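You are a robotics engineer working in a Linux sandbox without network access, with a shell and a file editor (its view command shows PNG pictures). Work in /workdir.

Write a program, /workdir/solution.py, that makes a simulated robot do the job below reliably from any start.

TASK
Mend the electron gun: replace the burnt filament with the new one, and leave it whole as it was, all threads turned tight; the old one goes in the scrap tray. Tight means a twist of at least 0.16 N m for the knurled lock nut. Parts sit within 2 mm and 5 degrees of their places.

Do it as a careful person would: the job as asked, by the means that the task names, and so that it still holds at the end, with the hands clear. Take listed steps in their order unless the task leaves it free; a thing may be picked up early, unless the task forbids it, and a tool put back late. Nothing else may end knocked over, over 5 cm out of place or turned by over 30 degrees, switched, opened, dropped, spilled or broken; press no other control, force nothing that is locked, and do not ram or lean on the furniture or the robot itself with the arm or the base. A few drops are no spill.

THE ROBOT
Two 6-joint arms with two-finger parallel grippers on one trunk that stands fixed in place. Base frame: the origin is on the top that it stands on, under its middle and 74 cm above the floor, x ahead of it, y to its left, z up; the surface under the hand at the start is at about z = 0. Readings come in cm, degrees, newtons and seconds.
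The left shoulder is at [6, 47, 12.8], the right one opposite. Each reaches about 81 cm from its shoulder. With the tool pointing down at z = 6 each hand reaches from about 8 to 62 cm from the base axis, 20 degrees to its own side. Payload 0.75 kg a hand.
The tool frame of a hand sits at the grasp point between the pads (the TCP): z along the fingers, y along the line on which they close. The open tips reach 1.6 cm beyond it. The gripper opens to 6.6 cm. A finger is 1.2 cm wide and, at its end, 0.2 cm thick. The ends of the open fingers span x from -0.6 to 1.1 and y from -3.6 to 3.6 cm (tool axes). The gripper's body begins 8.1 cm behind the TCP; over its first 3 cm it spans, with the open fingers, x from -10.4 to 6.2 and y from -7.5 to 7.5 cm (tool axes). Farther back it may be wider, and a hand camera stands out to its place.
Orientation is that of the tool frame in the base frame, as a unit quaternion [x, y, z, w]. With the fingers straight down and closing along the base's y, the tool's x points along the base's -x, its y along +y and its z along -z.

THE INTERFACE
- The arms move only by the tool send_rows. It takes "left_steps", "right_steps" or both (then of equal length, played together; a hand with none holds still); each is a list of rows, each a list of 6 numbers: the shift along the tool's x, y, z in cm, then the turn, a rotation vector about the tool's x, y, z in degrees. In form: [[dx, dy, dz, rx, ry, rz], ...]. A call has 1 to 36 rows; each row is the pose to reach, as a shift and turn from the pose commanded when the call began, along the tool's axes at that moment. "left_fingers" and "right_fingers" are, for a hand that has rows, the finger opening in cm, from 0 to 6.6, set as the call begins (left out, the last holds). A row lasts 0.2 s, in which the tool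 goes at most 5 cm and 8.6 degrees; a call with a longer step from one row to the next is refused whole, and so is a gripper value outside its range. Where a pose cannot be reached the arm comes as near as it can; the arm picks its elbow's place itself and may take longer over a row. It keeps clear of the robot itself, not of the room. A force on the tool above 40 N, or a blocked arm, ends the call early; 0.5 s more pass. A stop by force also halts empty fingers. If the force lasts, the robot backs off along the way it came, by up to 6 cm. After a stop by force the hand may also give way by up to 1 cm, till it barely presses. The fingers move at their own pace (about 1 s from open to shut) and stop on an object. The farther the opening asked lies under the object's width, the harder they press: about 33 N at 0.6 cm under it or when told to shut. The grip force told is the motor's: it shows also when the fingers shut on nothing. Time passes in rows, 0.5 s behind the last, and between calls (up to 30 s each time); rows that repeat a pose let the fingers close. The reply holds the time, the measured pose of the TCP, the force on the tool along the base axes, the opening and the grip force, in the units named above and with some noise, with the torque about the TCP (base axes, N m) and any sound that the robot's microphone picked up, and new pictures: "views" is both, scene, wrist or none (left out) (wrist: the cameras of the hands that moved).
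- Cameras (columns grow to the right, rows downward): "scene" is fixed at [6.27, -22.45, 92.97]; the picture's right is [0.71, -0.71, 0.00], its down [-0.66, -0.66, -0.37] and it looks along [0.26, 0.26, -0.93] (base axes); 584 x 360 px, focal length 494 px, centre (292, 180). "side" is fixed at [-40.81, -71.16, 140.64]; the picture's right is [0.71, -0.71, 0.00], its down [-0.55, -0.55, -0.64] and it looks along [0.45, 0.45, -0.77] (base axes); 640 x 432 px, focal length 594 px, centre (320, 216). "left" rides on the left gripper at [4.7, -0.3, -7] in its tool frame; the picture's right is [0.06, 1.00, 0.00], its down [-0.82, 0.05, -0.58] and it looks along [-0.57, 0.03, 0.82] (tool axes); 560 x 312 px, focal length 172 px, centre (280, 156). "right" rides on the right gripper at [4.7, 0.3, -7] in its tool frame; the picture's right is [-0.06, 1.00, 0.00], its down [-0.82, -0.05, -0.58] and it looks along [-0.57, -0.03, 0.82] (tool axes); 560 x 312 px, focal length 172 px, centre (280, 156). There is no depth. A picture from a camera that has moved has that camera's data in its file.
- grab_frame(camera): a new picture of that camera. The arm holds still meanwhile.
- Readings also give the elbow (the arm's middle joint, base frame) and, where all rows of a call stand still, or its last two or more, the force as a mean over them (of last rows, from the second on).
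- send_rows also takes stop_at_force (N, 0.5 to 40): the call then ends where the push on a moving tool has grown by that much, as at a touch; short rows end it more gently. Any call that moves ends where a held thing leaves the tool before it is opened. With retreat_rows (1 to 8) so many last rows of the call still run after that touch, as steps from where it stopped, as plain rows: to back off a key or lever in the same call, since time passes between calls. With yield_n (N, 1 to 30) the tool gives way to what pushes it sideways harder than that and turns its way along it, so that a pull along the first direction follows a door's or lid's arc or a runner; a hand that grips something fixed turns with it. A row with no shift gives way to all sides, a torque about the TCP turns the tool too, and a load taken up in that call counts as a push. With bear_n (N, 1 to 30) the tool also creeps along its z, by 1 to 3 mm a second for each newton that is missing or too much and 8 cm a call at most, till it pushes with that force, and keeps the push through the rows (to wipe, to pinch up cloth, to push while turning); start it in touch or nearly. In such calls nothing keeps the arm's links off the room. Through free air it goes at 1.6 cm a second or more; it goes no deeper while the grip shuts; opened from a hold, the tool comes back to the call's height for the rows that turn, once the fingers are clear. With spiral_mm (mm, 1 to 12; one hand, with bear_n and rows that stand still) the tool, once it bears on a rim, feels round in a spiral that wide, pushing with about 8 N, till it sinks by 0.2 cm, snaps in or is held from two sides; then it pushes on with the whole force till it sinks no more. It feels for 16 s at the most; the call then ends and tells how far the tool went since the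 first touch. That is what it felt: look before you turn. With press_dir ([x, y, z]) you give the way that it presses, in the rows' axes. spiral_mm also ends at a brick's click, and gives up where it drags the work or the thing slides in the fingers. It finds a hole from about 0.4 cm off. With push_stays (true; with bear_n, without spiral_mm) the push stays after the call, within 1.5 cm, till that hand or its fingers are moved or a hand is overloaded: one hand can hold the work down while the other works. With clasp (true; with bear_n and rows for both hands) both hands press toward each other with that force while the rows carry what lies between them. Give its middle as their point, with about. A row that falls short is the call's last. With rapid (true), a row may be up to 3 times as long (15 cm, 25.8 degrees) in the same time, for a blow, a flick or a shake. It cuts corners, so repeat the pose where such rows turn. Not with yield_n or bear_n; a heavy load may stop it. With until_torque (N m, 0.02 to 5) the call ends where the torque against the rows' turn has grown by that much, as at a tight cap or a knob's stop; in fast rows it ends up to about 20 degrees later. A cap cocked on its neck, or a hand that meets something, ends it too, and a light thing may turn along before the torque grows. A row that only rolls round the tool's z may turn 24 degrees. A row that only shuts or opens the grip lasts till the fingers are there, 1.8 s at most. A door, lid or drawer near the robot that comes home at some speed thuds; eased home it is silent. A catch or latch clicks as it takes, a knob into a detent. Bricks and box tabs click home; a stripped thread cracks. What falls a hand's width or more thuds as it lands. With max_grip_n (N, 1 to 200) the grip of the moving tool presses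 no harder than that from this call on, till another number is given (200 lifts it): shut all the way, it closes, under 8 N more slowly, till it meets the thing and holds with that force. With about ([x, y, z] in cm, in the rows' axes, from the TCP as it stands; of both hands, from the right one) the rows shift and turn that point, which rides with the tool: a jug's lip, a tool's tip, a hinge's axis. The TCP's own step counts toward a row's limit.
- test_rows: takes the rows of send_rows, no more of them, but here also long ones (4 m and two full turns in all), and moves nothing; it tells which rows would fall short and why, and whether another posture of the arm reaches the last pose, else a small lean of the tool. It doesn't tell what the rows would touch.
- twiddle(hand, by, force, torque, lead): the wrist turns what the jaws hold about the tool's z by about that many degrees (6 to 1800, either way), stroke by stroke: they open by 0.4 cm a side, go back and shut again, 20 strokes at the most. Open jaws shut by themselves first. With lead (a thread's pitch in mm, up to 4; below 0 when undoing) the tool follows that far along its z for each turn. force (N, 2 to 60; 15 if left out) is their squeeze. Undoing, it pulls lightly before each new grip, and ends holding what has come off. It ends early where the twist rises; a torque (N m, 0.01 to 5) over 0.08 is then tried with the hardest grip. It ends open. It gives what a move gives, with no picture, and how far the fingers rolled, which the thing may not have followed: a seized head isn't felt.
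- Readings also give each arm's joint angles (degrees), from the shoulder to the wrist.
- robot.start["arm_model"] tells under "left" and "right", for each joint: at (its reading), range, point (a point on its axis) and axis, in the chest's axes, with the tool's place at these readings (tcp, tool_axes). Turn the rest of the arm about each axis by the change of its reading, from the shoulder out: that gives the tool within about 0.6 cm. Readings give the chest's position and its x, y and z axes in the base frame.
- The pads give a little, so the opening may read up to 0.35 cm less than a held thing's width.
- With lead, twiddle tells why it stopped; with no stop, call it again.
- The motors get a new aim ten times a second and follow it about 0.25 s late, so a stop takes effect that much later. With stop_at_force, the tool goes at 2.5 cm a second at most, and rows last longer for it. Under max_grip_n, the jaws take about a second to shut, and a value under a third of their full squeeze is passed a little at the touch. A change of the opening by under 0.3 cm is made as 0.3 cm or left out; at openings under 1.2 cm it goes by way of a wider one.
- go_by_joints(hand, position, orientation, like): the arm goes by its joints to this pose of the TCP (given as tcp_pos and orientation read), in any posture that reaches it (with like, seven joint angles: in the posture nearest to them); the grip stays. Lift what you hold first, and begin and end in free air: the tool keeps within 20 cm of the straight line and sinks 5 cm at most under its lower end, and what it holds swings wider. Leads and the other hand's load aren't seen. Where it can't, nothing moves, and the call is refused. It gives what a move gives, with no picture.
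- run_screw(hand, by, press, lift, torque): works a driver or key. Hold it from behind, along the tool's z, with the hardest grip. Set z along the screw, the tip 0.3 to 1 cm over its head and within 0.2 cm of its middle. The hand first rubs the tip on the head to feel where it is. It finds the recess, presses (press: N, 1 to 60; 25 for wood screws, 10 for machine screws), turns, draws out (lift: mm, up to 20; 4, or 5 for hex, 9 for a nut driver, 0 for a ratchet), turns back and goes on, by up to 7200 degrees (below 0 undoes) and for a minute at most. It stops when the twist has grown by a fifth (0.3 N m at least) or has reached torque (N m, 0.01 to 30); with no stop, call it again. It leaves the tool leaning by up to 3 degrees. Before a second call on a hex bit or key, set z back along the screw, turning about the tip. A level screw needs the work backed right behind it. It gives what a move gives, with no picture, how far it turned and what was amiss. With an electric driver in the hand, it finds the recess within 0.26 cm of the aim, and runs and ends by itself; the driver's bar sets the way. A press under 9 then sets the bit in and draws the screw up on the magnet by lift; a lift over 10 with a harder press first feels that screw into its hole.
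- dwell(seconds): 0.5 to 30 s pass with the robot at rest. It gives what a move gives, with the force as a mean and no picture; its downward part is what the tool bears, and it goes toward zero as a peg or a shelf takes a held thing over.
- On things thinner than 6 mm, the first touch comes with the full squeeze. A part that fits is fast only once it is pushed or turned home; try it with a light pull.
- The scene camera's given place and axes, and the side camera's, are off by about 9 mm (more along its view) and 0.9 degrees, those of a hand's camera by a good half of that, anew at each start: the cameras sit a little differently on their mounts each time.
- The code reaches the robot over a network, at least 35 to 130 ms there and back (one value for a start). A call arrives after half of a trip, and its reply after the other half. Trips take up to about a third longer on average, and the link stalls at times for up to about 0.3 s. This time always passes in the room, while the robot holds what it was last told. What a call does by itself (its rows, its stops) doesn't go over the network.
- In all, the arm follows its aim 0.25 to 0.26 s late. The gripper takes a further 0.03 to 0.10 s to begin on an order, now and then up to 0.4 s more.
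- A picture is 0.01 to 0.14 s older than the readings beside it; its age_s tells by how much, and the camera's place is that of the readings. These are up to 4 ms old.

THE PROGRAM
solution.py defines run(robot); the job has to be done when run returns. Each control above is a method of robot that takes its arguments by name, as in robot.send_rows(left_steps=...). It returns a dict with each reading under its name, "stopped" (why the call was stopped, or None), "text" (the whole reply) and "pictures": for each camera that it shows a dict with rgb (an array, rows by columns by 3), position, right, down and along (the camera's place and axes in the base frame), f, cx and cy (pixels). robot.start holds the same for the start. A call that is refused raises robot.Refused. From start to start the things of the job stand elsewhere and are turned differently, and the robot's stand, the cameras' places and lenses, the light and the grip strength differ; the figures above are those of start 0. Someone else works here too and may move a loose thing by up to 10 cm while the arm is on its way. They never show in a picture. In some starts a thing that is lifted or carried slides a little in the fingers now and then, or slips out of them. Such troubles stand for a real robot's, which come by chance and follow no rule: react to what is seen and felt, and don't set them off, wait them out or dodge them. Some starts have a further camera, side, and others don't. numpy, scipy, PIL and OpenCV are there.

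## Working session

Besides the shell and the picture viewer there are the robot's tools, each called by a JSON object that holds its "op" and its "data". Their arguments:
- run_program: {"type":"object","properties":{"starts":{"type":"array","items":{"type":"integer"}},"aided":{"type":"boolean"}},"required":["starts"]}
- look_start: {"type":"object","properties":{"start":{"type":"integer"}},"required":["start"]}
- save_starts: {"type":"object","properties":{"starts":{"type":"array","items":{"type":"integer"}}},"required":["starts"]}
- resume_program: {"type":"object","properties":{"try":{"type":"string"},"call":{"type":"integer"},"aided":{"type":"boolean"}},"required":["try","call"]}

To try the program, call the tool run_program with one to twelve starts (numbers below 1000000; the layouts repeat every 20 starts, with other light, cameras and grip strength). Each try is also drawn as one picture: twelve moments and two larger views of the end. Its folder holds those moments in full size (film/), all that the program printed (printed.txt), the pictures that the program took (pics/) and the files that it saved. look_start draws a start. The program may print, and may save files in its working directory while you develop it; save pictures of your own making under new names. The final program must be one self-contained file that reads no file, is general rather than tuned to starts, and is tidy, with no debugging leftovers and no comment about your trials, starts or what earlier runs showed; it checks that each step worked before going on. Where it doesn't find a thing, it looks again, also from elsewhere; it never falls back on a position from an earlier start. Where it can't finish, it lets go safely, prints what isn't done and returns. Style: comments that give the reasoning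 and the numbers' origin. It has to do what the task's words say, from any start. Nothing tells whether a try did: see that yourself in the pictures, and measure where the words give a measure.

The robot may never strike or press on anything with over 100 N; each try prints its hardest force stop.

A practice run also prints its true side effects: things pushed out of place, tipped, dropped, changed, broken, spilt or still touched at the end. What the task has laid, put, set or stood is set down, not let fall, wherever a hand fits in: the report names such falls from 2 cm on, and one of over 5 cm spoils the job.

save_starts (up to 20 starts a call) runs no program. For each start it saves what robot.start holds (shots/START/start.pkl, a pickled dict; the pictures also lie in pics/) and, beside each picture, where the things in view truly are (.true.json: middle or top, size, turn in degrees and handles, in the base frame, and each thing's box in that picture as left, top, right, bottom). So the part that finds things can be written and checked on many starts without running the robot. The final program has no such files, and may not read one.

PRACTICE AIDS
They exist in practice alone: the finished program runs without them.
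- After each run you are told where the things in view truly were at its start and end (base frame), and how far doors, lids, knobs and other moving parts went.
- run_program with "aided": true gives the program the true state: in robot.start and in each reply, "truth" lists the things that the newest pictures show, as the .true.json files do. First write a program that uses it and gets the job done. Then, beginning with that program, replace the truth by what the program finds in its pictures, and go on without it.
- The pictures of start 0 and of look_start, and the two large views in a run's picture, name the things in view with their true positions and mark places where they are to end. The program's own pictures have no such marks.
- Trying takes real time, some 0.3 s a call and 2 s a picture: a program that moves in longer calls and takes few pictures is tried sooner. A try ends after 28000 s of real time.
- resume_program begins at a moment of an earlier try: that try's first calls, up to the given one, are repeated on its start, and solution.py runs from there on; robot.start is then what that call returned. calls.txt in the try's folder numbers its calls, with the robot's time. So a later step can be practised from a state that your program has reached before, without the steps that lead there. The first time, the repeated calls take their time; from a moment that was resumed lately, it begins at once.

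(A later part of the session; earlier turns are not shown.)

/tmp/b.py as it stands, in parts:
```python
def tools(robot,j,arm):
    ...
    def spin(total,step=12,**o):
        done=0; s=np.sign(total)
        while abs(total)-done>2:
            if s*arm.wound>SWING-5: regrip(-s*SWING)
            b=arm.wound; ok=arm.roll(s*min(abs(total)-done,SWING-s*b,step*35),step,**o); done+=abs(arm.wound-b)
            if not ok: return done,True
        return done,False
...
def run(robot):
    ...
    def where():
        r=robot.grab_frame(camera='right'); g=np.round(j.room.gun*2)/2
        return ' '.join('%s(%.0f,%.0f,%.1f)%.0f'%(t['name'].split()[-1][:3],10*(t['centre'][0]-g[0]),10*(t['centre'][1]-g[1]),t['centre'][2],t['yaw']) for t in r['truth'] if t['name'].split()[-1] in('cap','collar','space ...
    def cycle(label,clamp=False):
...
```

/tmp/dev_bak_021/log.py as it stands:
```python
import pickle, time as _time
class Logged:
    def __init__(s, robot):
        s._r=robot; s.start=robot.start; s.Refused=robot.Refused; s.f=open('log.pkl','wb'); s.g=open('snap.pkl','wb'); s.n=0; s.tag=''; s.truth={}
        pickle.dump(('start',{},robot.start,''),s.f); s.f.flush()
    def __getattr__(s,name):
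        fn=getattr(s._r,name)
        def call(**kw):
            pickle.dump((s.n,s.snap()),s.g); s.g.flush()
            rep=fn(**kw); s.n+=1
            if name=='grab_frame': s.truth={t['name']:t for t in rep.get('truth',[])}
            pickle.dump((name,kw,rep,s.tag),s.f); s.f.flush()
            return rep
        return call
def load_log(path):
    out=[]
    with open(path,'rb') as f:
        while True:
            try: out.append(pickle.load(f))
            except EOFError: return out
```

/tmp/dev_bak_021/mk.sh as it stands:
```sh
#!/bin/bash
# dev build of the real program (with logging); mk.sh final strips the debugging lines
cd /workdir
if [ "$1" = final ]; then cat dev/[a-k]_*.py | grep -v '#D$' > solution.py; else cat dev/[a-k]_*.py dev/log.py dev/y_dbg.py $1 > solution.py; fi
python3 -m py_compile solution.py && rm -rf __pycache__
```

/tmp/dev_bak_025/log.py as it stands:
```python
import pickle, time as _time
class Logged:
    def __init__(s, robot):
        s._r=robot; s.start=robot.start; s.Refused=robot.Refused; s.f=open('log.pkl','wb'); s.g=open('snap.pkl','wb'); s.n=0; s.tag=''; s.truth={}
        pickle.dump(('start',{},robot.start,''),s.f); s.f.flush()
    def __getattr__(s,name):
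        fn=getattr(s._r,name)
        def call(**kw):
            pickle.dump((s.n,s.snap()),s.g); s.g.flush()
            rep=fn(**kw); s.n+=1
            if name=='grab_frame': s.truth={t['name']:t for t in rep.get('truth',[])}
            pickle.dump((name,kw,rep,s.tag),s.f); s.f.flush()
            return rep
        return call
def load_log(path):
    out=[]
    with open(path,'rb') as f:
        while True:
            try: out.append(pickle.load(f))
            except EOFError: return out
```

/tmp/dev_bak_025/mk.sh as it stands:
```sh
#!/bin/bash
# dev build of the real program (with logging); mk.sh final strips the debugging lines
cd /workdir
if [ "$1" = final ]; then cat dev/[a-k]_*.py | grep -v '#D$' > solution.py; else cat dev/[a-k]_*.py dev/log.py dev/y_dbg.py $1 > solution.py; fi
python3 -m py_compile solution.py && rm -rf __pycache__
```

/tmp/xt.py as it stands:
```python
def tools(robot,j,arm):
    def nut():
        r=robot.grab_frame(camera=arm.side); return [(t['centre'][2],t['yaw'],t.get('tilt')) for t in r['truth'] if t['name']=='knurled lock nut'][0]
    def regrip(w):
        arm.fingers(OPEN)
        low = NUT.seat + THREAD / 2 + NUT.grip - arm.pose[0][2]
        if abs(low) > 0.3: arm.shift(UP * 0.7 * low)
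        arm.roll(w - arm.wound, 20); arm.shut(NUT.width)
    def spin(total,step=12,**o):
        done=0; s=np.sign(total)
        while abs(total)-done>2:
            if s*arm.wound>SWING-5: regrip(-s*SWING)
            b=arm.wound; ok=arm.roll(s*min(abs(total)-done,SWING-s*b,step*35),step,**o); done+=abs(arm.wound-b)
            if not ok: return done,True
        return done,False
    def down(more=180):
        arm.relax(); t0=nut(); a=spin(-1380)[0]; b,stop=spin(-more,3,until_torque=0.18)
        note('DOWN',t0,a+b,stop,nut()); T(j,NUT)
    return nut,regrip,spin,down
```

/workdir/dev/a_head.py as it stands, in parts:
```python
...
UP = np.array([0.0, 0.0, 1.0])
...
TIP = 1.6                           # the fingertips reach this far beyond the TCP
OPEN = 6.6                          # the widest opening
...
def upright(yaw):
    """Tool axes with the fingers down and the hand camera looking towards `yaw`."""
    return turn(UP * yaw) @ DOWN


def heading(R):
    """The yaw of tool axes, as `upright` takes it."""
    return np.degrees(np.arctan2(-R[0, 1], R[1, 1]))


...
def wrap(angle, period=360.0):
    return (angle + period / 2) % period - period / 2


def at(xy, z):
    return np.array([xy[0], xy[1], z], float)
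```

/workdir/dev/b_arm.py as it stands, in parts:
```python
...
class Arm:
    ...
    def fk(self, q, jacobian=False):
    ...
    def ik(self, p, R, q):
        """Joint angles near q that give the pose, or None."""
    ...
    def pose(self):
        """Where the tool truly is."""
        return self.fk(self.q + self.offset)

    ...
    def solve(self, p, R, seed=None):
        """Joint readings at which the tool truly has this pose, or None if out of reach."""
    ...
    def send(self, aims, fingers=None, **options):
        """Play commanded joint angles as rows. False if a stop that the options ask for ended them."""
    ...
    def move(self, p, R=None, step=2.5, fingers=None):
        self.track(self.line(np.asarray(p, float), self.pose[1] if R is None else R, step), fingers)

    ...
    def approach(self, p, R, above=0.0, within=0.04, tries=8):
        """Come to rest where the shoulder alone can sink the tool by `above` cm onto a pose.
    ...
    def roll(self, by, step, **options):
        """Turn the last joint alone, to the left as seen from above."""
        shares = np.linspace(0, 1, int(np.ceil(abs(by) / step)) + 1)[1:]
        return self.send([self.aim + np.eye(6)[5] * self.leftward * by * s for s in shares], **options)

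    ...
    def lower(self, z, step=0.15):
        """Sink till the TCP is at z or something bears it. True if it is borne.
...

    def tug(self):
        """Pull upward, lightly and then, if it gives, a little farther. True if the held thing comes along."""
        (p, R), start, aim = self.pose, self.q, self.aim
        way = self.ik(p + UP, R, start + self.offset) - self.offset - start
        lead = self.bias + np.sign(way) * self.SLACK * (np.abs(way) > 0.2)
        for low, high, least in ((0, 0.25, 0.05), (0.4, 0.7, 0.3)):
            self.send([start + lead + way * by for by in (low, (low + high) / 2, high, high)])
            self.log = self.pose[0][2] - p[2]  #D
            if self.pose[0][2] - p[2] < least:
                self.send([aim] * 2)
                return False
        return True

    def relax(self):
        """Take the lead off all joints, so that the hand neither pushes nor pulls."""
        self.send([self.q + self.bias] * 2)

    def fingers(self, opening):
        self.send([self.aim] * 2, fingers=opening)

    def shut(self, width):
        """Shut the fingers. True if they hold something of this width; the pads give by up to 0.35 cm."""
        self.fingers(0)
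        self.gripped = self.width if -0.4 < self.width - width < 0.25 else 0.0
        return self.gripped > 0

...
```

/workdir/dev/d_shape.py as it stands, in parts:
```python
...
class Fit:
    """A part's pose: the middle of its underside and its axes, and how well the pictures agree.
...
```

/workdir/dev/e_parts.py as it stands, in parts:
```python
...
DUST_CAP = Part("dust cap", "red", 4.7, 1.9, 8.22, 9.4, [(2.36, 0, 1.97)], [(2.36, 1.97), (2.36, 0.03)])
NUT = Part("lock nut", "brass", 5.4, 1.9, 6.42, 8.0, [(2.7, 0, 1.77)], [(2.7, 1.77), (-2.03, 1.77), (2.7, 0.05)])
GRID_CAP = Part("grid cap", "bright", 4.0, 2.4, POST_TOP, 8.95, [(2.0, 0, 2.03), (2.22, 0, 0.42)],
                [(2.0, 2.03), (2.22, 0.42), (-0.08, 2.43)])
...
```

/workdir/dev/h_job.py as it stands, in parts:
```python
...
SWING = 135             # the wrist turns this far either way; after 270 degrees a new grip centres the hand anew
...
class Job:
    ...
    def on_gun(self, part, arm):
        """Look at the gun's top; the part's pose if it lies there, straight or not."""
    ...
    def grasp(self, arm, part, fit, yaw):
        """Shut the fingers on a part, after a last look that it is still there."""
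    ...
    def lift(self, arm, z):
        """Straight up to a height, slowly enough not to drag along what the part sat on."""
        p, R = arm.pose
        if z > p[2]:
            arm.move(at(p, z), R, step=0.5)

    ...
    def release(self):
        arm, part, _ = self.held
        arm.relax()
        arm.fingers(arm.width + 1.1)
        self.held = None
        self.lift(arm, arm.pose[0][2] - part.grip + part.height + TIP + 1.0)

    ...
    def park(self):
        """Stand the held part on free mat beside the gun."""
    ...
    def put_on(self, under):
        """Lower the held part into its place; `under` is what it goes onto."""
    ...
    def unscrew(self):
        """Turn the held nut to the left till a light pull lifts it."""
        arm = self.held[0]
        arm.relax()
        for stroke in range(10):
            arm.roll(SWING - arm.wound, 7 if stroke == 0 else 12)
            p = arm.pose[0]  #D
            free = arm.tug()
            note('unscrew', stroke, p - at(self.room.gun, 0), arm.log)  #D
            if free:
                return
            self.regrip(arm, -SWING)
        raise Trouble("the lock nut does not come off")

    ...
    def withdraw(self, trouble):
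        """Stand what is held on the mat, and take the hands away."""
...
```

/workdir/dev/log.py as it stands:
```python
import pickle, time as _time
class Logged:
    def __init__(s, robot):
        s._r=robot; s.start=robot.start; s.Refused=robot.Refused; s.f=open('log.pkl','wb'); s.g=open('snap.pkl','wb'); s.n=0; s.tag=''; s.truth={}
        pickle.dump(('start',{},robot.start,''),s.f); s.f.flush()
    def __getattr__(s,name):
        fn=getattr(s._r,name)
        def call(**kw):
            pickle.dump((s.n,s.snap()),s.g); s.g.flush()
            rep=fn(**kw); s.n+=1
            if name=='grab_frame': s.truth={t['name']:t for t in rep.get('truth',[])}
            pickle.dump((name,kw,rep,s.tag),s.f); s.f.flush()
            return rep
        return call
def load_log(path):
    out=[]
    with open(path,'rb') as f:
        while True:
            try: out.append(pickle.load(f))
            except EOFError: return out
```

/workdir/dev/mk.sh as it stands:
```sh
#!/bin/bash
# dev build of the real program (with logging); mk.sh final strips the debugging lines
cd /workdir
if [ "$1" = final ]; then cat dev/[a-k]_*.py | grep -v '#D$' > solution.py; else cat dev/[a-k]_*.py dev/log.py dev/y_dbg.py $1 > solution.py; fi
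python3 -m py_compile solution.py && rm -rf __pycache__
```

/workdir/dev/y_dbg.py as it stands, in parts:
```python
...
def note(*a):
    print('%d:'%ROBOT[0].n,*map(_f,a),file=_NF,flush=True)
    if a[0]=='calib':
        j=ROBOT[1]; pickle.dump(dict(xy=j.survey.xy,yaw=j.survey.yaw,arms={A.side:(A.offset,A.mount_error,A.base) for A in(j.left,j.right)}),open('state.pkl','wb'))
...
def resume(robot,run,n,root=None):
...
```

```bash
cd /workdir && cat > /tmp/e8.py <<'E'
def run(robot):
    robot=Logged(robot); j=resume(robot,'026_start11',198); arm=j.right; nut,regrip,spin,down=tools(robot,j,arm); P=j.persist
    pos=[0]
    def sp(total,step=12,**o):
        d,stop=spin(total,step,**o); pos[0]-=np.sign(total)*d; return stop
    def where():
        r=robot.grab_frame(camera='right'); g=np.round(j.room.gun*2)/2
        return ' '.join('%s(%.0f,%.0f,%.1f)%.0f'%(t['name'].split()[-1][:3],10*(t['centre'][0]-g[0]),10*(t['centre'][1]-g[1]),t['centre'][2],t['yaw']) for t in r['truth'] if t['name'].split()[-1] in('cap','nut') and t['centre'][2]>6)
    def test(label):
        arm.relax()
        if pos[0]<1370: sp(-(1380-pos[0]))
        stop=sp(-(1510-pos[0]),3,until_torque=0.18)
        note('RESULT','R1' if stop else 'R2',label,'%.0f'%pos[0],where()); return stop
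    def engage(label):
        P(j.obtain,NUT,arm); j.put_on(GRID_CAP); pos[0]=0; return test(label+' '+where())
    def cap(kind):
        j.release(); R=upright(0); p=at(j.room.gun,10.15)
        arm.move(p+UP*1.5,R,fingers=5.4); arm.approach(p,R,tries=2); ok=arm.shut(4.0); arm.relax(); p=arm.pose[0]
        if kind=='twist': arm.roll(40,5); arm.roll(-20,5)
        if kind=='bob': arm.tug(); arm.move(p-UP*0.1,R,step=0.3)
        if kind=='side': arm.move(p+[0,0.3,0],R,step=0.3)
        if kind=='back': arm.move(p+[-0.3,0,0],R,step=0.3)
        arm.relax(); arm.fingers(OPEN); arm.move(p+UP*1.5)
        j.grasp(arm,NUT,Fit(at(j.room.gun,NUT.seat+0.06)),0); return '%s %d'%(kind,ok)
    def wobble():
        p,R=arm.pose
        for d in ((.4,0),(0,.4),(-.4,0),(0,-.4),(0,0)): arm.move(at(j.room.gun+d,p[2]),R,step=0.3)
        return 'wobble'
    def series(kinds):
        for k in kinds:
            sp(pos[0]-1150)
            test('  '+('none' if k=='none' else wobble() if k=='wobble' else cap(k)))
    def off():
        j.unscrew(); j.lift(arm,13); j.room.stack.pop(NUT)
    def bob(h):
        fit=j.on_gun(GRID_CAP,arm); P(j.grasp,arm,GRID_CAP,Fit(at(fit.p,GRID_CAP.seat)),0)
        p,R=arm.pose; j.lift(arm,p[2]+h); arm.move(p-UP*0.1,R,step=0.3); j.release()
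    r1=engage('first')
    series(['side','twist','bob','back'])
    for k in range(4):
        off(); j.park(); bob(0.2)
        if not engage('after bob'): break
    series(['none','wobble','twist','bob','side','none','wobble'])
    for k in range(4):
        off(); engage('again')
    j.release(); j.withdraw(None)
E
cat /tmp/xt.py /tmp/e8.py > /tmp/b.py; dev/mk.sh /tmp/b.py
```

```text
(no output)
```

{"op": "resume_program", "data": {"try": "026_start11", "call": 198, "aided": true}}

```text
start 11: the program crashed; ended at 1048 s after 306 calls; force stops 0; side effects: eg ring is still touched; picture: runs/035_start11/film.png
truly, at the start (base frame, cm): new filament middle [15.7, 14.2, 1.5], turned 75.0 degrees; dust cap middle [23.0, -0.5, 9.3], turned -90.0 degrees; knurled lock nut middle [23.0, -0.5, 7.3], turned -90.0 degrees; scrap top [37.0, 20.2, 0.4], turned -67.0 degrees; leaflet middle [55.5, 1.2, 13.3], turned -87.0 degrees; filament holder middle [25.5, 15.1, 0.8], turned -88.0 degrees; scrap tray middle [37.0, 20.2, 1.3], turned -67.0 degrees
truly, at the end (base frame, cm): new filament middle [15.7, 14.2, 1.5], turned 75.0 degrees; grid cap middle [23.0, -0.5, 8.5], turned -69.0 degrees; dust cap middle [21.7, -13.5, 1.1], turned -91.0 degrees; knurled lock nut middle [23.0, -0.5, 7.7], turned 39.0 degrees; scrap top [37.0, 20.2, 0.4], turned -67.0 degrees; filament holder middle [25.5, 15.1, 0.8], turned -88.0 degrees; scrap tray middle [37.0, 20.2, 1.3], turned -67.0 degrees; leaflet middle [55.5, 1.2, 13.3], turned -87.0 degrees; curing box door middle [45.7, 73.9, 25.2], turned to 0.0 degrees (shut 0.0, open 110.0); curing box middle [35.1, 77.0, 24.5], turned 90.0 degrees
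truly, parts that move: curing box door turns from 0 (shut) to 110 (open) degrees: 0 at the start, 0 to 0 on the way, 0 at the end
Traceback (most recent call last):
  File "solution.py", line 1627, in run
    off(); j.park(); bob(0.2)
    ~~~^^
  File "solution.py", line 1620, in off
    j.unscrew(); j.lift(arm,13); j.room.stack.pop(NUT)
    ~~~~~~~~~^^
  File "solution.py", line 1348, in unscrew
    raise Trouble("the lock nut does not come off")
<run_path>.Trouble: the lock nut does not come off
```

```bash
cd /workdir; grep -E "RESULT|unscrew|lowered|gripped" runs/035_start11/notes.txt | cut -c1-200
```

```text
212: gripped lock nut miss [-0.07 -0.01 -0.01] w 5.23 in hand [-0.07 0.07 1.86] [0.34 -0.47 0.38] -0.15 0.98
246: lowered lock nut off [0.00 0.00] miss [-0.01 -0.02] 2 True [-0.00 0.07 -0.07] yaw 0
275: RESULT R1 first cap(0,0,8.5)-88 nut(0,0,7.7)161 1446 cap(0,0,8.5)-88 nut(0,0,7.3)156
302: gripped lock nut miss [0.05 0.10 -0.04] w 5.34 in hand [-0.02 0.09 1.71] [-0.00 -0.35 -0.30] -0.53 0.69
315: RESULT R2   side 1 1510 cap(0,0,8.5)-89 nut(0,0,7.3)94
347: gripped lock nut miss [0.09 0.06 0.10] w 5.34 in hand [0.02 0.08 1.92] [-0.14 -0.24 -0.18] -0.55 0.73
355: RESULT R1   twist 1 1469 cap(0,0,8.5)-69 nut(0,0,7.3)148
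385: gripped lock nut miss [-0.06 0.13 0.13] w 5.19 in hand [-0.13 0.08 1.86] [-0.14 -0.41 -0.13] -0.42 0.68
397: RESULT R2   bob 1 1510 cap(0,0,8.5)-69 nut(0,0,7.3)105
429: gripped lock nut miss [-0.14 0.08 -0.05] w 5.19 in hand [-0.21 0.08 1.74] [0.05 -0.74 -0.18] -0.52 0.72
442: RESULT R2   back 1 1509 cap(0,0,8.5)-70 nut(0,0,7.3)106
446: unscrew 0 [-0.06 -0.06 8.32] 0.01
452: unscrew 1 [-0.01 -0.05 8.34] -0.00
458: unscrew 2 [0.02 -0.03 8.44] -0.02
464: unscrew 3 [-0.01 -0.05 8.48] -0.00
470: unscrew 4 [-0.05 -0.07 8.51] 0.01
476: unscrew 5 [-0.09 -0.07 8.55] 0.00
482: unscrew 6 [0.03 -0.06 8.54] 0.03
489: unscrew 7 [-0.01 -0.06 8.57] 0.29
495: unscrew 8 [-0.09 -0.06 8.63] 0.02
501: unscrew 9 [0.00 -0.06 8.63] 0.03
```

```bash
cd /workdir && python3 - <<'E'
import sys,numpy as np
sys.path.insert(0,'dev')
from log import load_log
L=load_log('runs/035_start11/log.pkl')
for i,(n,kw,r,tag) in enumerate(L):
    k=i+198
    if k>=443:
        print(k,n[:4],len(kw.get('right_steps',[])),kw.get('right_fingers',''),r['right_tcp_pos'],r['right_joint angles'][6],'F',r.get('right_mean force',r['right_force']),'T',r['right_ft_torque'][2],'w',r['right_width'],r['stopped'] or '', [s for s in r['text'].split('\n') if 'sound' in s or 'click' in s or 'heard' in s])
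E
grep -n -B14 -A6 "does not come off" runs/034_start11/notes.txt | cut -c1-170 | head -50
```

```text
443 send 2  [23.12, 0.02, 8.12] -106.5 F [1.2, 4.4, 0.4] T -0.02 w 5.19  []
444 send 5  [23.12, 0.01, 8.13] -134.6 F [0.0, 1.0, 0.0] T -0.14 w 5.19  []
445 send 4  [23.1, 0.01, 8.14] -134.7 F [0.7, 2.6, -7.6] T -0.03 w 5.19  []
446 send 2  [23.1, 0.01, 8.14] -134.7 F [0.2, 4.9, 1.4] T -0.15 w 5.19  []
447 send 2 6.6 [23.08, -0.0, 8.15] -135.1 F [0.22, 1.08, -0.43] T -0.1 w 6.55  []
448 send 14  [23.08, 0.05, 8.13] 134.2 F [2.6, 6.9, 0.1] T 0.11 w 6.55  []
449 send 2 0.0 [23.11, 0.04, 8.13] 134.8 F [1.13, 2.53, 0.15] T 0.11 w 5.19  []
450 send 23  [23.16, 0.01, 8.15] -134.3 F [0.2, 1.9, 0.6] T -0.15 w 5.19  []
451 send 4  [23.16, 0.02, 8.15] -134.5 F [-0.8, -0.7, -8.4] T -0.07 w 5.19  []
452 send 2  [23.16, 0.02, 8.15] -134.5 F [-0.4, -4.0, -0.1] T 0.0 w 5.19  []
453 send 2 6.6 [23.13, -0.02, 8.16] -134.5 F [-1.39, -3.95, -1.53] T 0.03 w 6.55  []
454 send 14  [23.16, 0.04, 8.17] 134.2 F [1.7, 4.1, -0.4] T 0.07 w 6.55  []
455 send 2 0.0 [23.11, 0.05, 8.16] 134.6 F [1.07, 3.32, 0.32] T -0.01 w 5.19  []
456 send 23  [23.2, 0.05, 8.24] -134.5 F [0.9, 3.9, 0.5] T -0.16 w 5.19  []
457 send 4  [23.2, 0.05, 8.23] -134.7 F [-0.9, -2.2, -11.8] T 0.0 w 5.19  []
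458 send 2  [23.2, 0.05, 8.24] -134.7 F [-0.3, 3.5, 0.4] T -0.02 w 5.19  []
459 send 2 6.6 [23.19, 0.05, 8.23] -134.7 F [0.97, 2.88, 0.27] T 0.01 w 6.55  []
460 send 14  [23.18, 0.04, 8.24] 134.3 F [0.3, 2.1, 0.4] T 0.1 w 6.55  []
461 send 2 0.0 [23.14, 0.06, 8.23] 134.6 F [1.21, 3.18, 0.28] T -0.03 w 5.19  []
462 send 23  [23.17, 0.02, 8.29] -134.1 F [-1.1, -2.2, 0.4] T -0.17 w 5.19  []
463 send 4  [23.16, 0.02, 8.29] -134.3 F [0.1, 1.8, -8.9] T -0.08 w 5.19  []
464 send 2  [23.16, 0.02, 8.29] -134.5 F [0.6, 4.0, -0.3] T -0.17 w 5.19  []
465 send 2 6.6 [23.15, 0.02, 8.29] -134.6 F [0.73, 2.95, 0.29] T -0.03 w 6.55  []
466 send 14  [23.15, -0.02, 8.26] 134.3 F [-0.1, -0.8, 0.6] T 0.04 w 6.55  []
467 send 2 0.0 [23.15, 0.0, 8.27] 134.7 F [-1.37, -4.04, 0.15] T -0.01 w 5.19  []
468 send 23  [23.13, 0.0, 8.31] -134.4 F [1.2, 4.8, 2.6] T -0.17 w 5.19  []
469 send 4  [23.13, 0.0, 8.32] -134.6 F [-0.9, -0.9, -10.5] T -0.06 w 5.19  []
470 send 2  [23.13, 0.0, 8.32] -134.9 F [-0.2, 1.4, 0.8] T -0.15 w 5.19  []
471 send 2 6.6 [23.12, 0.01, 8.31] -134.9 F [0.01, 1.79, 0.72] T 0.01 w 6.55  []
472 send 14  [23.19, -0.04, 8.28] 134.7 F [0.5, 0.4, 0.7] T 0.08 w 6.55  []
473 send 2 0.0 [23.19, -0.03, 8.29] 135.0 F [-0.48, -2.21, -0.14] T 0.01 w 5.19  []
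474 send 23  [23.09, 0.0, 8.35] -134.6 F [-0.2, -0.8, 0.7] T -0.22 w 5.19  []
475 send 4  [23.09, 0.0, 8.35] -134.7 F [-2.0, -6.8, -12.0] T -0.01 w 5.19  []
476 send 2  [23.09, 0.0, 8.35] -134.7 F [-2.6, -4.7, -0.5] T -0.04 w 5.19  []
477 send 2 6.6 [23.09, 0.01, 8.35] -134.7 F [-1.67, -4.14, -0.52] T -0.03 w 6.55  []
478 send 14  [23.13, 0.09, 8.32] 134.1 F [1.4, 2.7, 0.8] T 0.13 w 6.55  []
479 send 2 0.0 [23.11, 0.11, 8.32] 134.6 F [-0.82, -3.93, 0.21] T 0.15 w 5.19  []
480 send 23  [23.21, 0.01, 8.35] -134.3 F [-2.5, -5.4, 1.2] T -0.12 w 5.19  []
481 send 4  [23.2, 0.01, 8.38] -134.6 F [0.1, 0.6, -4.2] T -0.02 w 5.19  []
482 send 2  [23.2, 0.05, 8.4] -134.9 F [1.2, 3.2, 0.8] T -0.08 w 5.19  []
483 send 2 6.6 [23.23, 0.07, 8.39] -134.9 F [1.14, 3.01, 0.67] T -0.03 w 6.55  []
484 send 14  [23.22, 0.09, 8.38] 134.2 F [1.4, 3.0, 1.2] T 0.1 w 6.55  []
485 send 2 0.0 [23.16, 0.02, 8.37] 134.8 F [-0.8, -1.83, 0.49] T 0.03 w 5.19  []
486 send 23  [23.17, 0.01, 8.37] -134.2 F [-0.9, 1.8, 1.9] T -0.1 w 5.19  []
487 send 4  [23.18, 0.0, 8.42] -134.4 F [-0.3, 0.7, -5.8] T -0.04 w 5.19  []
488 send 4  [23.15, -0.03, 8.65] -134.4 F [-0.8, 0.0, -6.4] T -0.1 w 5.19  []
489 send 2  [23.23, 0.09, 8.56] -134.5 F [1.5, 3.1, 1.6] T -0.1 w 5.19  []
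490 send 2 6.6 [23.24, 0.09, 8.54] -134.7 F [0.45, 2.09, 1.08] T -0.1 w 6.55  []
491 send 14  [23.18, 0.03, 8.41] 134.3 F [-0.4, 0.8, 1.3] T 0.09 w 6.55  []
492 send 2 0.0 [23.16, -0.01, 8.41] 134.7 F [0.63, 0.71, 2.16] T -0.04 w 5.19  []
493 send 23  [23.09, 0.01, 8.43] -134.2 F [-2.6, -6.1, -0.1] T -0.11 w 5.19  []
494 send 4  [23.06, -0.04, 8.45] -134.4 F [0.0, 0.2, -4.0] T -0.02 w 5.19  []
495 send 2  [23.1, 0.01, 8.46] -134.5 F [-1.2, -1.4, 1.7] T -0.11 w 5.19  []
496 send 2 6.6 [23.1, 0.06, 8.45] -134.9 F [-1.18, -2.72, 0.76] T 0.0 w 6.59  []
497 send 14  [23.13, 0.05, 8.41] 134.6 F [-0.6, -2.2, 1.0] T 0.09 w 6.59  []
498 send 2 0.0 [23.13, 0.1, 8.42] 134.9 F [-0.18, -0.32, 1.06] T 0.0 w 5.19  []
499 send 23  [23.18, 0.02, 8.43] -134.2 F [-1.8, -6.7, 0.0] T -0.11 w 5.19  []
500 send 4  [23.18, 0.01, 8.46] -134.4 F [0.5, 0.7, -4.6] T -0.02 w 5.19  []
501 send 2  [23.23, 0.07, 8.43] -134.4 F [1.1, 3.2, 3.1] T -0.06 w 5.19  []
502 send 2 6.6 [23.2, -0.01, 8.43] -134.4 F [-1.76, -5.31, -0.32] T -0.11 w 6.59  []
503 send 14  [23.18, 0.09, 8.39] 133.8 F [1.8, 4.5, 0.5] T 0.09 w 6.59  []
504 send 2 0.0 [23.16, 0.06, 8.38] 134.3 F [0.75, 2.48, 1.6] T 0.02 w 5.23  []
21-231: unscrew 3 [0.03 -0.01 8.48] -0.00
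22-234: regrip [-0.14 0.17 8.35] 5.34 [0.42 -0.43 0.62]
23-237: unscrew 4 [0.16 0.06 8.39] -0.00
24-240: regrip [-0.11 0.07 8.39] 5.34 [0.08 -2.00 -0.02]
25-243: unscrew 5 [0.04 0.02 8.42] 0.04
26-246: regrip [-0.17 0.16 8.41] 5.30 [1.07 2.27 1.24]
27-250: unscrew 6 [0.15 0.06 8.49] 0.30
28-253: regrip [-0.11 0.12 8.50] 5.26 [1.28 2.53 1.92]
29-256: unscrew 7 [0.03 0.03 8.54] 0.02
30-259: regrip [-0.10 0.13 8.57] 5.23 [-2.07 -6.81 -0.09]
31-262: unscrew 8 [0.08 0.09 8.58] 0.02
32-265: regrip [-0.19 0.24 8.55] 5.19 [0.42 0.20 1.23]
33-268: unscrew 9 [0.16 0.10 8.58] 0.02
34-271: regrip [-0.16 0.21 8.56] 5.19 [-0.12 -1.34 1.18]
35:271: HITCH the lock nut does not come off
36-282: on gun? lock nut [-0.02 0.02 0.40] 0.00 -0.10 0.71 True [(0, np.float64(0.71)), (0, np.float64(0.69)), (0, np.float64(0.69)), (0, np.float64(0.69)), (1, np.float6
37-285: pre lock nut [0.01 -0.01 0.00] -0.10 0.84 yaw -66.20
38-291: gripped lock nut miss [-0.04 0.05 0.02] w 5.19 in hand [-0.18 0.09 1.79] [0.32 -0.67 -66.27] -0.58 0.69
39-297: unscrew 0 [0.03 0.00 8.59] 0.23
40-301: regrip [-0.07 -0.00 8.57] 5.19 [-0.33 -2.18 0.37]
41-304: unscrew 1 [0.02 -0.03 8.59] 0.02
```

```bash
cd /workdir
python3 - <<'E'
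import re
s=open('/workdir/dev/b_arm.py').read()
a=s.index('    def tug(self):'); b=s.index('    def relax(self):')
s=s[:a]+'''    def tug(self):
        """Pull upward, lightly. True if the held thing comes along.

        A free tool lags up to 4 mm behind its aim; at 6 mm it pulls with some 15 N.
        """
        (p, R), start, aim = self.pose, self.q, self.aim
        way = self.ik(p + UP, R, start + self.offset) - self.offset - start
        lead = self.bias + np.sign(way) * self.SLACK * (np.abs(way) > 0.2)
        self.log = []  #D
        for by in np.arange(0.3, 1.0, 0.15):
            self.send([start + lead + way * (by - less) for less in (0.15, 0.05, 0, 0)])
            rise = self.pose[0][2] - p[2]
            self.log += [rise, self.force[2]]  #D
            if rise > 0.3 or by - rise > 0.55:
                break
        if rise < 0.2:
            self.send([aim] * 2)
        return rise >= 0.2

'''+s[b:]
open('/workdir/dev/b_arm.py','w').write(s)
s=open('/workdir/dev/h_job.py').read()
s=s.replace("note('unscrew', stroke, p - at(self.room.gun, 0), arm.log)","note('unscrew', stroke, p - at(self.room.gun, 0), np.array(arm.log))")
open('/workdir/dev/h_job.py','w').write(s)
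E
cat > /tmp/e9.py <<'E'
def run(robot):
    robot=Logged(robot); robot.g=open('/dev/null','wb'); robot.snap=lambda:None
    j=Job(robot); arm=j.right; nut,regrip,spin,down=tools(robot,j,arm); P=j.persist
    rng=np.random.default_rng(int(abs(robot.start['right_tcp_pos'][0])*1e4+abs(robot.start['left_tcp_pos'][1])*100))
    pos=[1440.]
    def sp(total,step=12,**o):
        d,stop=spin(total,step,**o); pos[0]-=np.sign(total)*d; return stop
    def where():
        r=robot.grab_frame(camera='right'); t={t['name']:t for t in r['truth']}
        pos[0]+=wrap(-90-t['knurled lock nut']['yaw']-pos[0])
        return 'cap %s' % t.get('grid cap',{}).get('yaw')
    def test(label,slow=False):
        arm.relax(); tag('pre'); where()
        if pos[0]<1385: sp(-(1395-pos[0]))
        if slow: arm.send([arm.aim]*15)
        stop=sp(-(1490-pos[0]),1 if slow else 3,until_torque=0.18); tag('test %d %s'%(stop,label)); w=where()
        note('RESULT','R1' if stop else 'R2',label,'%.0f'%pos[0],w); return stop
    def take():
        j.grasp(arm,NUT,Fit(at(j.room.gun,NUT.seat+0.04)),heading(arm.pose[1])+100-arm.wound)
    def cap(kind):
        j.release(); R=upright(0); p=at(j.room.gun,10.15)
        if kind=='top':
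            p=at(j.room.gun,9.65+TIP); arm.move(p+UP*1.5,R,fingers=1.0); arm.approach(p,R,above=0.8,tries=1); arm.lower(p[2]-0.6); arm.move(p+UP*1.5,fingers=OPEN)
            return P(take)
        arm.move(p+UP*1.5,R,fingers=5.4); arm.approach(p,R,tries=2); ok=arm.shut(4.0); arm.relax(); p=arm.pose[0]
        if kind=='twist': arm.roll(40,5); arm.roll(-20,5)
        if kind=='twistback': arm.roll(45,5); arm.roll(-45,5); arm.relax()
        if kind=='side': a=rng.uniform(0,7); arm.move(p+0.3*np.array([np.cos(a),np.sin(a),0]),R,step=0.3)
        arm.fingers(OPEN); arm.move(p+UP*1.5); P(take)
    def wobble(r):
        p,R=arm.pose; q=arm.q+arm.bias; J=arm.fk(arm.q+arm.offset,True)[2]; a=np.linspace(0,4*np.pi,30); e=np.minimum(1,np.minimum(a,a[::-1])/2)
        arm.send([q+np.linalg.solve(J,np.r_[r[0]*k*np.cos(t),r[0]*k*np.sin(t),0,r[1]*k*np.cos(t),r[1]*k*np.sin(t),0]) for t,k in zip(a,e)]+[q]); note('wob',arm.force)
    def clamp():
        sp(-(1660-pos[0])); sp(-90,3,until_torque=0.18); sp(-20,2); note('clamped',arm.torque[2],pos[0]); sp(pos[0]-1290)
    M={'none':lambda:0,'slow':lambda:0,'wobble':lambda:wobble((0.7,0)),'rock':lambda:wobble((0,3)),'long':lambda:(sp(700),sp(-700)),'clamp':clamp,
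       'twist':lambda:cap('twist'),'twistback':lambda:cap('twistback'),'grip':lambda:cap('grip'),'top':lambda:cap('top'),'side':lambda:cap('side')}
    P(j.calibrate); P(j.remove,DUST_CAP)
    j.on_gun(NUT,arm); P(j.grasp,arm,NUT,Fit(at(j.room.gun,NUT.seat)),heading(arm.pose[1])-SWING-arm.wound); arm.relax()
    r1=True; todo=[]
    try:
        while robot.n<800:
            sp(pos[0]-1290,7)
            if r1: m=rng.choice(['side','side','grip','twist','none'])
            else:
                todo=todo or list(rng.permutation(list(M)[:-1])); m=todo.pop()
            M[m](); r1=test(('1>' if r1 else '2>')+m,m=='slow')
        j.unscrew(); j.lift(arm,13); j.room.stack.pop(NUT); j.park()
    except Trouble as t:
        note('RESULT ended',t)
    j.withdraw(None)
E
cat /tmp/xt.py /tmp/e9.py > /tmp/b.py; dev/mk.sh /tmp/b.py; df -h /workdir | tail -1
```

```text
/dev/vda        252G  5.8G   76G   8% /
```

{"op": "run_program", "data": {"starts": [0,1,2,3,4,6,7,9,11,12], "aided": true}}

```text
start 0: the program ran to its end; ended at 495 s after 236 calls; force stops 0; side effects: none; picture: runs/036_start0/film.png
truly, at the start (base frame, cm): new filament middle [31.5, -6.7, 1.5], turned -143.0 degrees; dust cap middle [23.0, -0.5, 9.3], turned -90.0 degrees; knurled lock nut middle [23.0, -0.5, 7.3], turned -90.0 degrees; scrap top [36.1, 7.0, 0.4], turned -90.0 degrees; leaflet middle [55.2, -6.0, 13.3], turned -88.0 degrees; filament holder middle [24.0, 13.5, 0.8], turned -91.0 degrees; scrap tray middle [36.1, 7.0, 1.3], turned -90.0 degrees
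truly, at the end (base frame, cm): new filament middle [31.5, -6.7, 1.5], turned -143.0 degrees; grid cap middle [22.9, -0.5, 8.5], turned -159.0 degrees; dust cap middle [21.4, -13.3, 1.1], turned -90.0 degrees; knurled lock nut middle [23.0, -0.5, 7.3], turned -17.0 degrees; scrap top [36.1, 7.0, 0.4], turned -90.0 degrees; filament holder middle [24.0, 13.5, 0.8], turned -91.0 degrees; scrap tray middle [36.1, 7.0, 1.3], turned -90.0 degrees; curing box door middle [45.7, 73.9, 25.2], turned to 0.0 degrees (shut 0.0, open 110.0); curing box middle [35.1, 77.0, 24.5], turned 90.0 degrees
truly, parts that move: curing box door turns from 0 (shut) to 110 (open) degrees: 0 at the start, 0 to 0 on the way, 0 at the end

start 1: the program ran to its end; ended at 907 s after 384 calls; force stops 0; side effects: none; picture: runs/036_start1/film.png
truly, at the start (base frame, cm): new filament middle [32.3, -2.4, 1.5], turned -5.0 degrees; dust cap middle [23.0, -0.5, 9.3], turned -90.0 degrees; knurled lock nut middle [23.0, -0.5, 7.3], turned -90.0 degrees; scrap top [36.0, 22.6, 0.4], turned -84.0 degrees; leaflet middle [53.5, -10.6, 13.3], turned -84.0 degrees; filament holder middle [23.1, 17.3, 0.8], turned -82.0 degrees; scrap tray middle [36.0, 22.6, 1.3], turned -84.0 degrees
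truly, at the end (base frame, cm): new filament middle [32.3, -2.4, 1.5], turned -5.0 degrees; grid cap middle [23.0, -0.5, 8.5], turned -142.0 degrees; dust cap middle [21.6, -13.4, 1.1], turned -90.0 degrees; knurled lock nut middle [23.0, -0.5, 7.3], turned -18.0 degrees; scrap top [36.0, 22.6, 0.4], turned -84.0 degrees; filament holder middle [23.1, 17.3, 0.8], turned -82.0 degrees; scrap tray middle [36.0, 22.6, 1.3], turned -84.0 degrees; curing box door middle [45.7, 73.9, 25.2], turned to 0.0 degrees (shut 0.0, open 110.0); curing box middle [35.1, 77.0, 24.5], turned 90.0 degrees; leaflet middle [53.5, -10.6, 13.3], turned -84.0 degrees
truly, parts that move: curing box door turns from 0 (shut) to 110 (open) degrees: 0 at the start, 0 to 0 on the way, 0 at the end

start 2: the program ran to its end; ended at 614 s after 276 calls; force stops 0; side effects: none; picture: runs/036_start2/film.png
truly, at the start (base frame, cm): new filament middle [9.1, 3.9, 1.5], turned 164.0 degrees; dust cap middle [18.0, -0.5, 9.3], turned -90.0 degrees; knurled lock nut middle [18.0, -0.5, 7.3], turned -90.0 degrees; scrap top [31.4, 17.1, 0.4], turned -76.0 degrees; leaflet middle [41.1, -12.7, 13.3], turned -91.0 degrees; scrap tray middle [31.4, 17.1, 1.3], turned -76.0 degrees; filament holder middle [19.7, 18.4, 0.8], turned -114.0 degrees
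truly, at the end (base frame, cm): new filament middle [9.1, 3.9, 1.5], turned 164.0 degrees; grid cap middle [18.1, -0.5, 8.5], turned -152.0 degrees; dust cap middle [16.6, -13.3, 1.1], turned -90.0 degrees; knurled lock nut middle [18.0, -0.5, 7.3], turned -1.0 degrees; scrap top [31.4, 17.1, 0.4], turned -76.0 degrees; filament holder middle [19.7, 18.4, 0.8], turned -114.0 degrees; scrap tray middle [31.4, 17.1, 1.3], turned -76.0 degrees; leaflet middle [41.1, -12.7, 13.3], turned -91.0 degrees; curing box door middle [40.7, 73.9, 25.2], turned to 0.0 degrees (shut 0.0, open 110.0); curing box middle [30.1, 77.0, 24.5], turned 90.0 degrees
truly, parts that move: curing box door turns from 0 (shut) to 110 (open) degrees: 0 at the start, 0 to 0 on the way, 0 at the end

start 3: the program ran to its end; ended at 692 s after 303 calls; force stops 0; side effects: none; picture: runs/036_start3/film.png
truly, at the start (base frame, cm): new filament middle [15.7, -0.7, 1.3], turned 89.0 degrees; dust cap middle [23.0, -0.5, 9.3], turned -90.0 degrees; knurled lock nut middle [23.0, -0.5, 7.3], turned -90.0 degrees; scrap top [35.0, 17.4, 0.4], turned -90.0 degrees; scrap tray middle [35.0, 17.4, 1.3], turned -90.0 degrees; filament holder middle [25.3, 17.7, 0.8], turned -109.0 degrees; leaflet middle [53.5, 2.8, 13.3], turned -96.0 degrees
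truly, at the end (base frame, cm): new filament middle [15.7, -0.7, 1.3], turned 89.0 degrees; grid cap middle [23.0, -0.5, 8.5], turned -113.0 degrees; dust cap middle [21.8, -13.4, 1.1], turned -91.0 degrees; knurled lock nut middle [23.0, -0.5, 7.3], turned -11.0 degrees; scrap top [35.0, 17.4, 0.4], turned -90.0 degrees; filament holder middle [25.3, 17.7, 0.8], turned -109.0 degrees; scrap tray middle [35.0, 17.4, 1.3], turned -90.0 degrees; curing box door middle [45.7, 73.9, 25.2], turned to 0.0 degrees (shut 0.0, open 110.0); curing box middle [35.1, 77.0, 24.5], turned 90.0 degrees
truly, parts that move: curing box door turns from 0 (shut) to 110 (open) degrees: 0 at the start, 0 to 0 on the way, 0 at the end

start 4: the program ran to its end; ended at 419 s after 202 calls; force stops 0; side effects: none; picture: runs/036_start4/film.png
truly, at the start (base frame, cm): new filament middle [26.8, 3.9, 1.5], turned 146.0 degrees; dust cap middle [18.0, -0.5, 9.3], turned -90.0 degrees; knurled lock nut middle [18.0, -0.5, 7.3], turned -90.0 degrees; scrap top [36.4, 17.1, 0.4], turned -108.0 degrees; leaflet middle [46.3, -14.1, 13.3], turned -82.0 degrees; filament holder middle [21.2, 16.7, 0.8], turned -91.0 degrees; scrap tray middle [36.4, 17.1, 1.3], turned -108.0 degrees
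truly, at the end (base frame, cm): new filament middle [26.8, 3.9, 1.5], turned 146.0 degrees; grid cap middle [18.0, -0.5, 8.5], turned -78.0 degrees; dust cap middle [16.9, -13.6, 1.1], turned -91.0 degrees; knurled lock nut middle [18.0, -0.5, 7.3], turned 60.0 degrees; scrap top [36.4, 17.1, 0.4], turned -108.0 degrees; filament holder middle [21.2, 16.7, 0.8], turned -91.0 degrees; scrap tray middle [36.4, 17.1, 1.3], turned -108.0 degrees; leaflet middle [46.3, -14.1, 13.3], turned -82.0 degrees; curing box door middle [40.7, 73.9, 25.2], turned to 0.0 degrees (shut 0.0, open 110.0); curing box middle [30.1, 77.0, 24.5], turned 90.0 degrees
truly, parts that move: curing box door turns from 0 (shut) to 110 (open) degrees: 0 at the start, 0 to 0 on the way, 0 at the end

start 6: the program ran to its end; ended at 333 s after 174 calls; force stops 0; side effects: none; picture: runs/036_start6/film.png
truly, at the start (base frame, cm): new filament middle [27.1, -3.3, 2.5], turned -25.0 degrees; dust cap middle [23.0, -0.5, 9.3], turned -90.0 degrees; knurled lock nut middle [23.0, -0.5, 7.3], turned -90.0 degrees; scrap top [31.8, 16.3, 0.4], turned -85.0 degrees; scrap tray middle [31.8, 16.3, 1.3], turned -85.0 degrees; filament holder middle [21.8, 19.6, 0.8], turned -95.0 degrees; leaflet middle [53.7, 8.4, 13.3], turned -88.0 degrees
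truly, at the end (base frame, cm): new filament middle [27.1, -3.3, 2.5], turned -25.0 degrees; grid cap middle [23.1, -0.5, 8.5], turned -156.0 degrees; dust cap middle [21.9, -13.3, 1.1], turned -90.0 degrees; knurled lock nut middle [23.0, -0.5, 7.3], turned -5.0 degrees; scrap top [31.8, 16.3, 0.4], turned -85.0 degrees; filament holder middle [21.8, 19.6, 0.8], turned -95.0 degrees; scrap tray middle [31.8, 16.3, 1.3], turned -85.0 degrees

start 7: the program ran to its end; ended at 439 s after 207 calls; force stops 0; side effects: none; picture: runs/036_start7/film.png
truly, at the start (base frame, cm): new filament middle [20.4, 8.1, 1.5], turned -45.0 degrees; dust cap middle [23.0, -0.5, 9.3], turned -90.0 degrees; knurled lock nut middle [23.0, -0.5, 7.3], turned -90.0 degrees; scrap top [36.0, 12.2, 0.4], turned -84.0 degrees; scrap tray middle [36.0, 12.2, 1.3], turned -84.0 degrees; filament holder middle [23.3, 16.6, 0.8], turned -122.0 degrees; leaflet middle [54.2, 4.1, 13.3], turned -87.0 degrees
truly, at the end (base frame, cm): new filament middle [20.4, 8.1, 1.5], turned -45.0 degrees; grid cap middle [23.0, -0.5, 8.5], turned -164.0 degrees; dust cap middle [21.8, -13.3, 1.1], turned -90.0 degrees; knurled lock nut middle [23.0, -0.5, 7.3], turned -43.0 degrees; scrap top [36.0, 12.2, 0.4], turned -84.0 degrees; filament holder middle [23.3, 16.6, 0.8], turned -122.0 degrees; scrap tray middle [36.0, 12.2, 1.3], turned -84.0 degrees; curing box door middle [45.7, 73.9, 25.2], turned to 0.0 degrees (shut 0.0, open 110.0); curing box middle [35.1, 77.0, 24.5], turned 90.0 degrees
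truly, parts that move: curing box door turns from 0 (shut) to 110 (open) degrees: 0 at the start, 0 to 0 on the way, 0 at the end

start 9: the program ran to its end; ended at 579 s after 260 calls; force stops 0; side effects: none; picture: runs/036_start9/film.png
truly, at the start (base frame, cm): new filament middle [11.2, 12.9, 1.3], turned -180.0 degrees; dust cap middle [23.0, -0.5, 9.3], turned -90.0 degrees; knurled lock nut middle [23.0, -0.5, 7.3], turned -90.0 degrees; scrap top [34.8, 15.8, 0.4], turned 77.0 degrees; leaflet middle [53.2, -2.8, 13.3], turned -92.0 degrees; scrap tray middle [34.8, 15.8, 1.3], turned 77.0 degrees; filament holder middle [23.1, 20.7, 0.8], turned -106.0 degrees; curing box door middle [45.7, 73.9, 25.2], turned to 0.0 degrees (shut 0.0, open 110.0)
truly, at the end (base frame, cm): new filament middle [11.2, 12.9, 1.3], turned -180.0 degrees; grid cap middle [23.0, -0.5, 8.5], turned -175.0 degrees; dust cap middle [21.5, -13.3, 1.1], turned -99.0 degrees; knurled lock nut middle [23.0, -0.5, 7.3], turned -46.0 degrees; scrap top [34.8, 15.8, 0.4], turned 77.0 degrees; filament holder middle [23.1, 20.7, 0.8], turned -106.0 degrees; scrap tray middle [34.8, 15.8, 1.3], turned 77.0 degrees; curing box door middle [45.7, 73.9, 25.2], turned to 0.0 degrees (shut 0.0, open 110.0); curing box middle [35.1, 77.0, 24.5], turned 90.0 degrees
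truly, parts that move: curing box door turns from 0 (shut) to 110 (open) degrees: 0 at the start, 0 to 0 on the way, 0 at the end

start 11: the program ran to its end; ended at 875 s after 375 calls; force stops 0; side effects: none; picture: runs/036_start11/film.png
truly, at the start (base frame, cm): new filament middle [15.7, 14.2, 1.5], turned 75.0 degrees; dust cap middle [23.0, -0.5, 9.3], turned -90.0 degrees; knurled lock nut middle [23.0, -0.5, 7.3], turned -90.0 degrees; scrap top [37.0, 20.2, 0.4], turned -67.0 degrees; leaflet middle [55.5, 1.2, 13.3], turned -87.0 degrees; filament holder middle [25.5, 15.1, 0.8], turned -88.0 degrees; scrap tray middle [37.0, 20.2, 1.3], turned -67.0 degrees
truly, at the end (base frame, cm): new filament middle [15.7, 14.2, 1.5], turned 75.0 degrees; grid cap middle [23.0, -0.5, 8.5], turned -161.0 degrees; dust cap middle [21.7, -13.4, 1.1], turned -84.0 degrees; knurled lock nut middle [23.0, -0.5, 7.3], turned -13.0 degrees; scrap top [37.0, 20.2, 0.4], turned -67.0 degrees; filament holder middle [25.5, 15.1, 0.8], turned -88.0 degrees; scrap tray middle [37.0, 20.2, 1.3], turned -67.0 degrees; curing box door middle [45.7, 73.9, 25.2], turned to 0.0 degrees (shut 0.0, open 110.0); curing box middle [35.1, 77.0, 24.5], turned 90.0 degrees
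truly, parts that move: curing box door turns from 0 (shut) to 110 (open) degrees: 0 at the start, 0 to 0 on the way, 0 at the end

start 12: the program ran to its end; ended at 363 s after 181 calls; force stops 0; side effects: none; picture: runs/036_start12/film.png
truly, at the start (base frame, cm): new filament middle [25.0, -5.5, 2.5], turned 142.0 degrees; dust cap middle [23.0, -0.5, 9.3], turned -90.0 degrees; knurled lock nut middle [23.0, -0.5, 7.3], turned -90.0 degrees; scrap top [35.2, 15.7, 0.4], turned -88.0 degrees; scrap tray middle [35.2, 15.7, 1.3], turned -88.0 degrees; filament holder middle [24.2, 13.2, 0.8], turned -99.0 degrees; leaflet middle [52.1, 1.0, 13.3], turned -91.0 degrees
truly, at the end (base frame, cm): new filament middle [25.0, -5.5, 2.5], turned 142.0 degrees; grid cap middle [23.0, -0.5, 8.5], turned -176.0 degrees; dust cap middle [21.9, -13.5, 1.1], turned -90.0 degrees; knurled lock nut middle [23.0, -0.5, 7.3], turned -6.0 degrees; scrap top [35.2, 15.7, 0.4], turned -88.0 degrees; filament holder middle [24.2, 13.2, 0.8], turned -99.0 degrees; scrap tray middle [35.2, 15.7, 1.3], turned -88.0 degrees; curing box door middle [45.7, 73.9, 25.2], turned to 0.0 degrees (shut 0.0, open 110.0); curing box middle [35.1, 77.0, 24.5], turned 90.0 degrees
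truly, parts that move: curing box door turns from 0 (shut) to 110 (open) degrees: 0 at the start, 0 to 0 on the way, 0 at the end
```

```bash
cd /workdir; for s in 0 1 2 3 4 6 7 9 11 12; do echo "-- $s"; grep -E "RESULT|clamped|HITCH" runs/036_start$s/notes.txt | cut -d' ' -f2- | cut -c1-120 | tr '\n' ';'; echo; done
```

```text
-- 0
RESULT R2 1>side 1489 cap -89.0;RESULT R2 2>long 1491 cap -89.0;RESULT R2 2>twist 1489 cap -69.0;RESULT ended the part left the right hand;
-- 1
RESULT R2 1>none 1486 cap -88.0;RESULT R1 2>grip 1440 cap -88.0;RESULT R2 1>grip 1488 cap -88.0;RESULT R2 2>slow 1490 cap -88.0;RESULT R2 2>wobble 1490 cap -88.0;clamped 0.37 1764.20;RESULT R2 2>clamp 1489 cap -50.0;RESULT R2 2>rock 1490 cap -50.0;RESULT R2 2>twistback 1490 cap -49.0;RESULT R1 2>twist 1465 cap -27.0;RESULT R1 1>none 1466 cap -27.0;RESULT R2 1>side 1486 cap -27.0;RESULT R2 2>long 1491 cap -27.0;RESULT R2 2>none 1490 cap -27.0;RESULT ended the part left the right hand;
-- 2
RESULT R2 1>side 1490 cap -90.0;RESULT R2 2>wobble 1488 cap -90.0;RESULT R2 2>twist 1491 cap -70.0;RESULT R2 2>slow 1491 cap -70.0;RESULT R2 2>long 1490 cap -70.0;RESULT R2 2>grip 1490 cap -70.0;RESULT ended the part left the right hand;
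-- 3
RESULT R2 1>side 1490 cap -90.0;clamped 0.39 1768.30;RESULT R2 2>clamp 1490 cap -41.0;RESULT R2 2>twist 1490 cap -20.0;RESULT R2 2>long 1491 cap -20.0;RESULT R1 2>twistback 1449 cap -18.0;RESULT R2 1>grip 1490 cap -18.0;RESULT ended the part left the right hand;
-- 4
RESULT R2 1>grip 1490 cap -90.0;RESULT R2 2>twistback 1490 cap -90.0;RESULT ended the part left the right hand;
-- 6
RESULT R2 1>grip 1489 cap -89.0;RESULT ended the part left the right hand;
-- 7
RESULT R2 1>grip 1489 cap -89.0;RESULT R2 2>none 1490 cap -89.0;clamped 0.41 1768.70;RESULT R2 2>clamp 1489 cap -36.0;RESULT R2 2>rock 1490 cap -36.0;RESULT ended the part left the right hand;
-- 9
RESULT R2 1>grip 1489 cap -89.0;clamped 0.36 1768.70;RESULT R2 2>clamp 1490 cap -52.0;RESULT R2 2>grip 1486 cap -51.0;RESULT R2 2>rock 1490 cap -51.0;RESULT R2 2>long 1491 cap -51.0;RESULT R2 2>none 1490 cap -51.0;RESULT ended the part left the right hand;
-- 11
RESULT R2 1>side 1487 cap -89.0;RESULT R1 2>twistback 1440 cap -89.0;RESULT R2 1>side 1488 cap -89.0;RESULT R2 2>grip 1490 cap -90.0;RESULT R2 2>none 1490 cap -90.0;RESULT R2 2>long 1490 cap -90.0;RESULT R2 2>wobble 1491 cap -90.0;clamped 0.46 1768.60;RESULT R2 2>clamp 1489 cap -68.0;RESULT R2 2>twist 1483 cap -49.0;RESULT R1 2>slow 1488 cap -49.0;RESULT R2 1>side 1487 cap -49.0;RESULT ended the part left the right hand;
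-- 12
RESULT R2 1>side 1489 cap -90.0;RESULT R2 2>rock 1490 cap -90.0;RESULT ended the part left the right hand;
```

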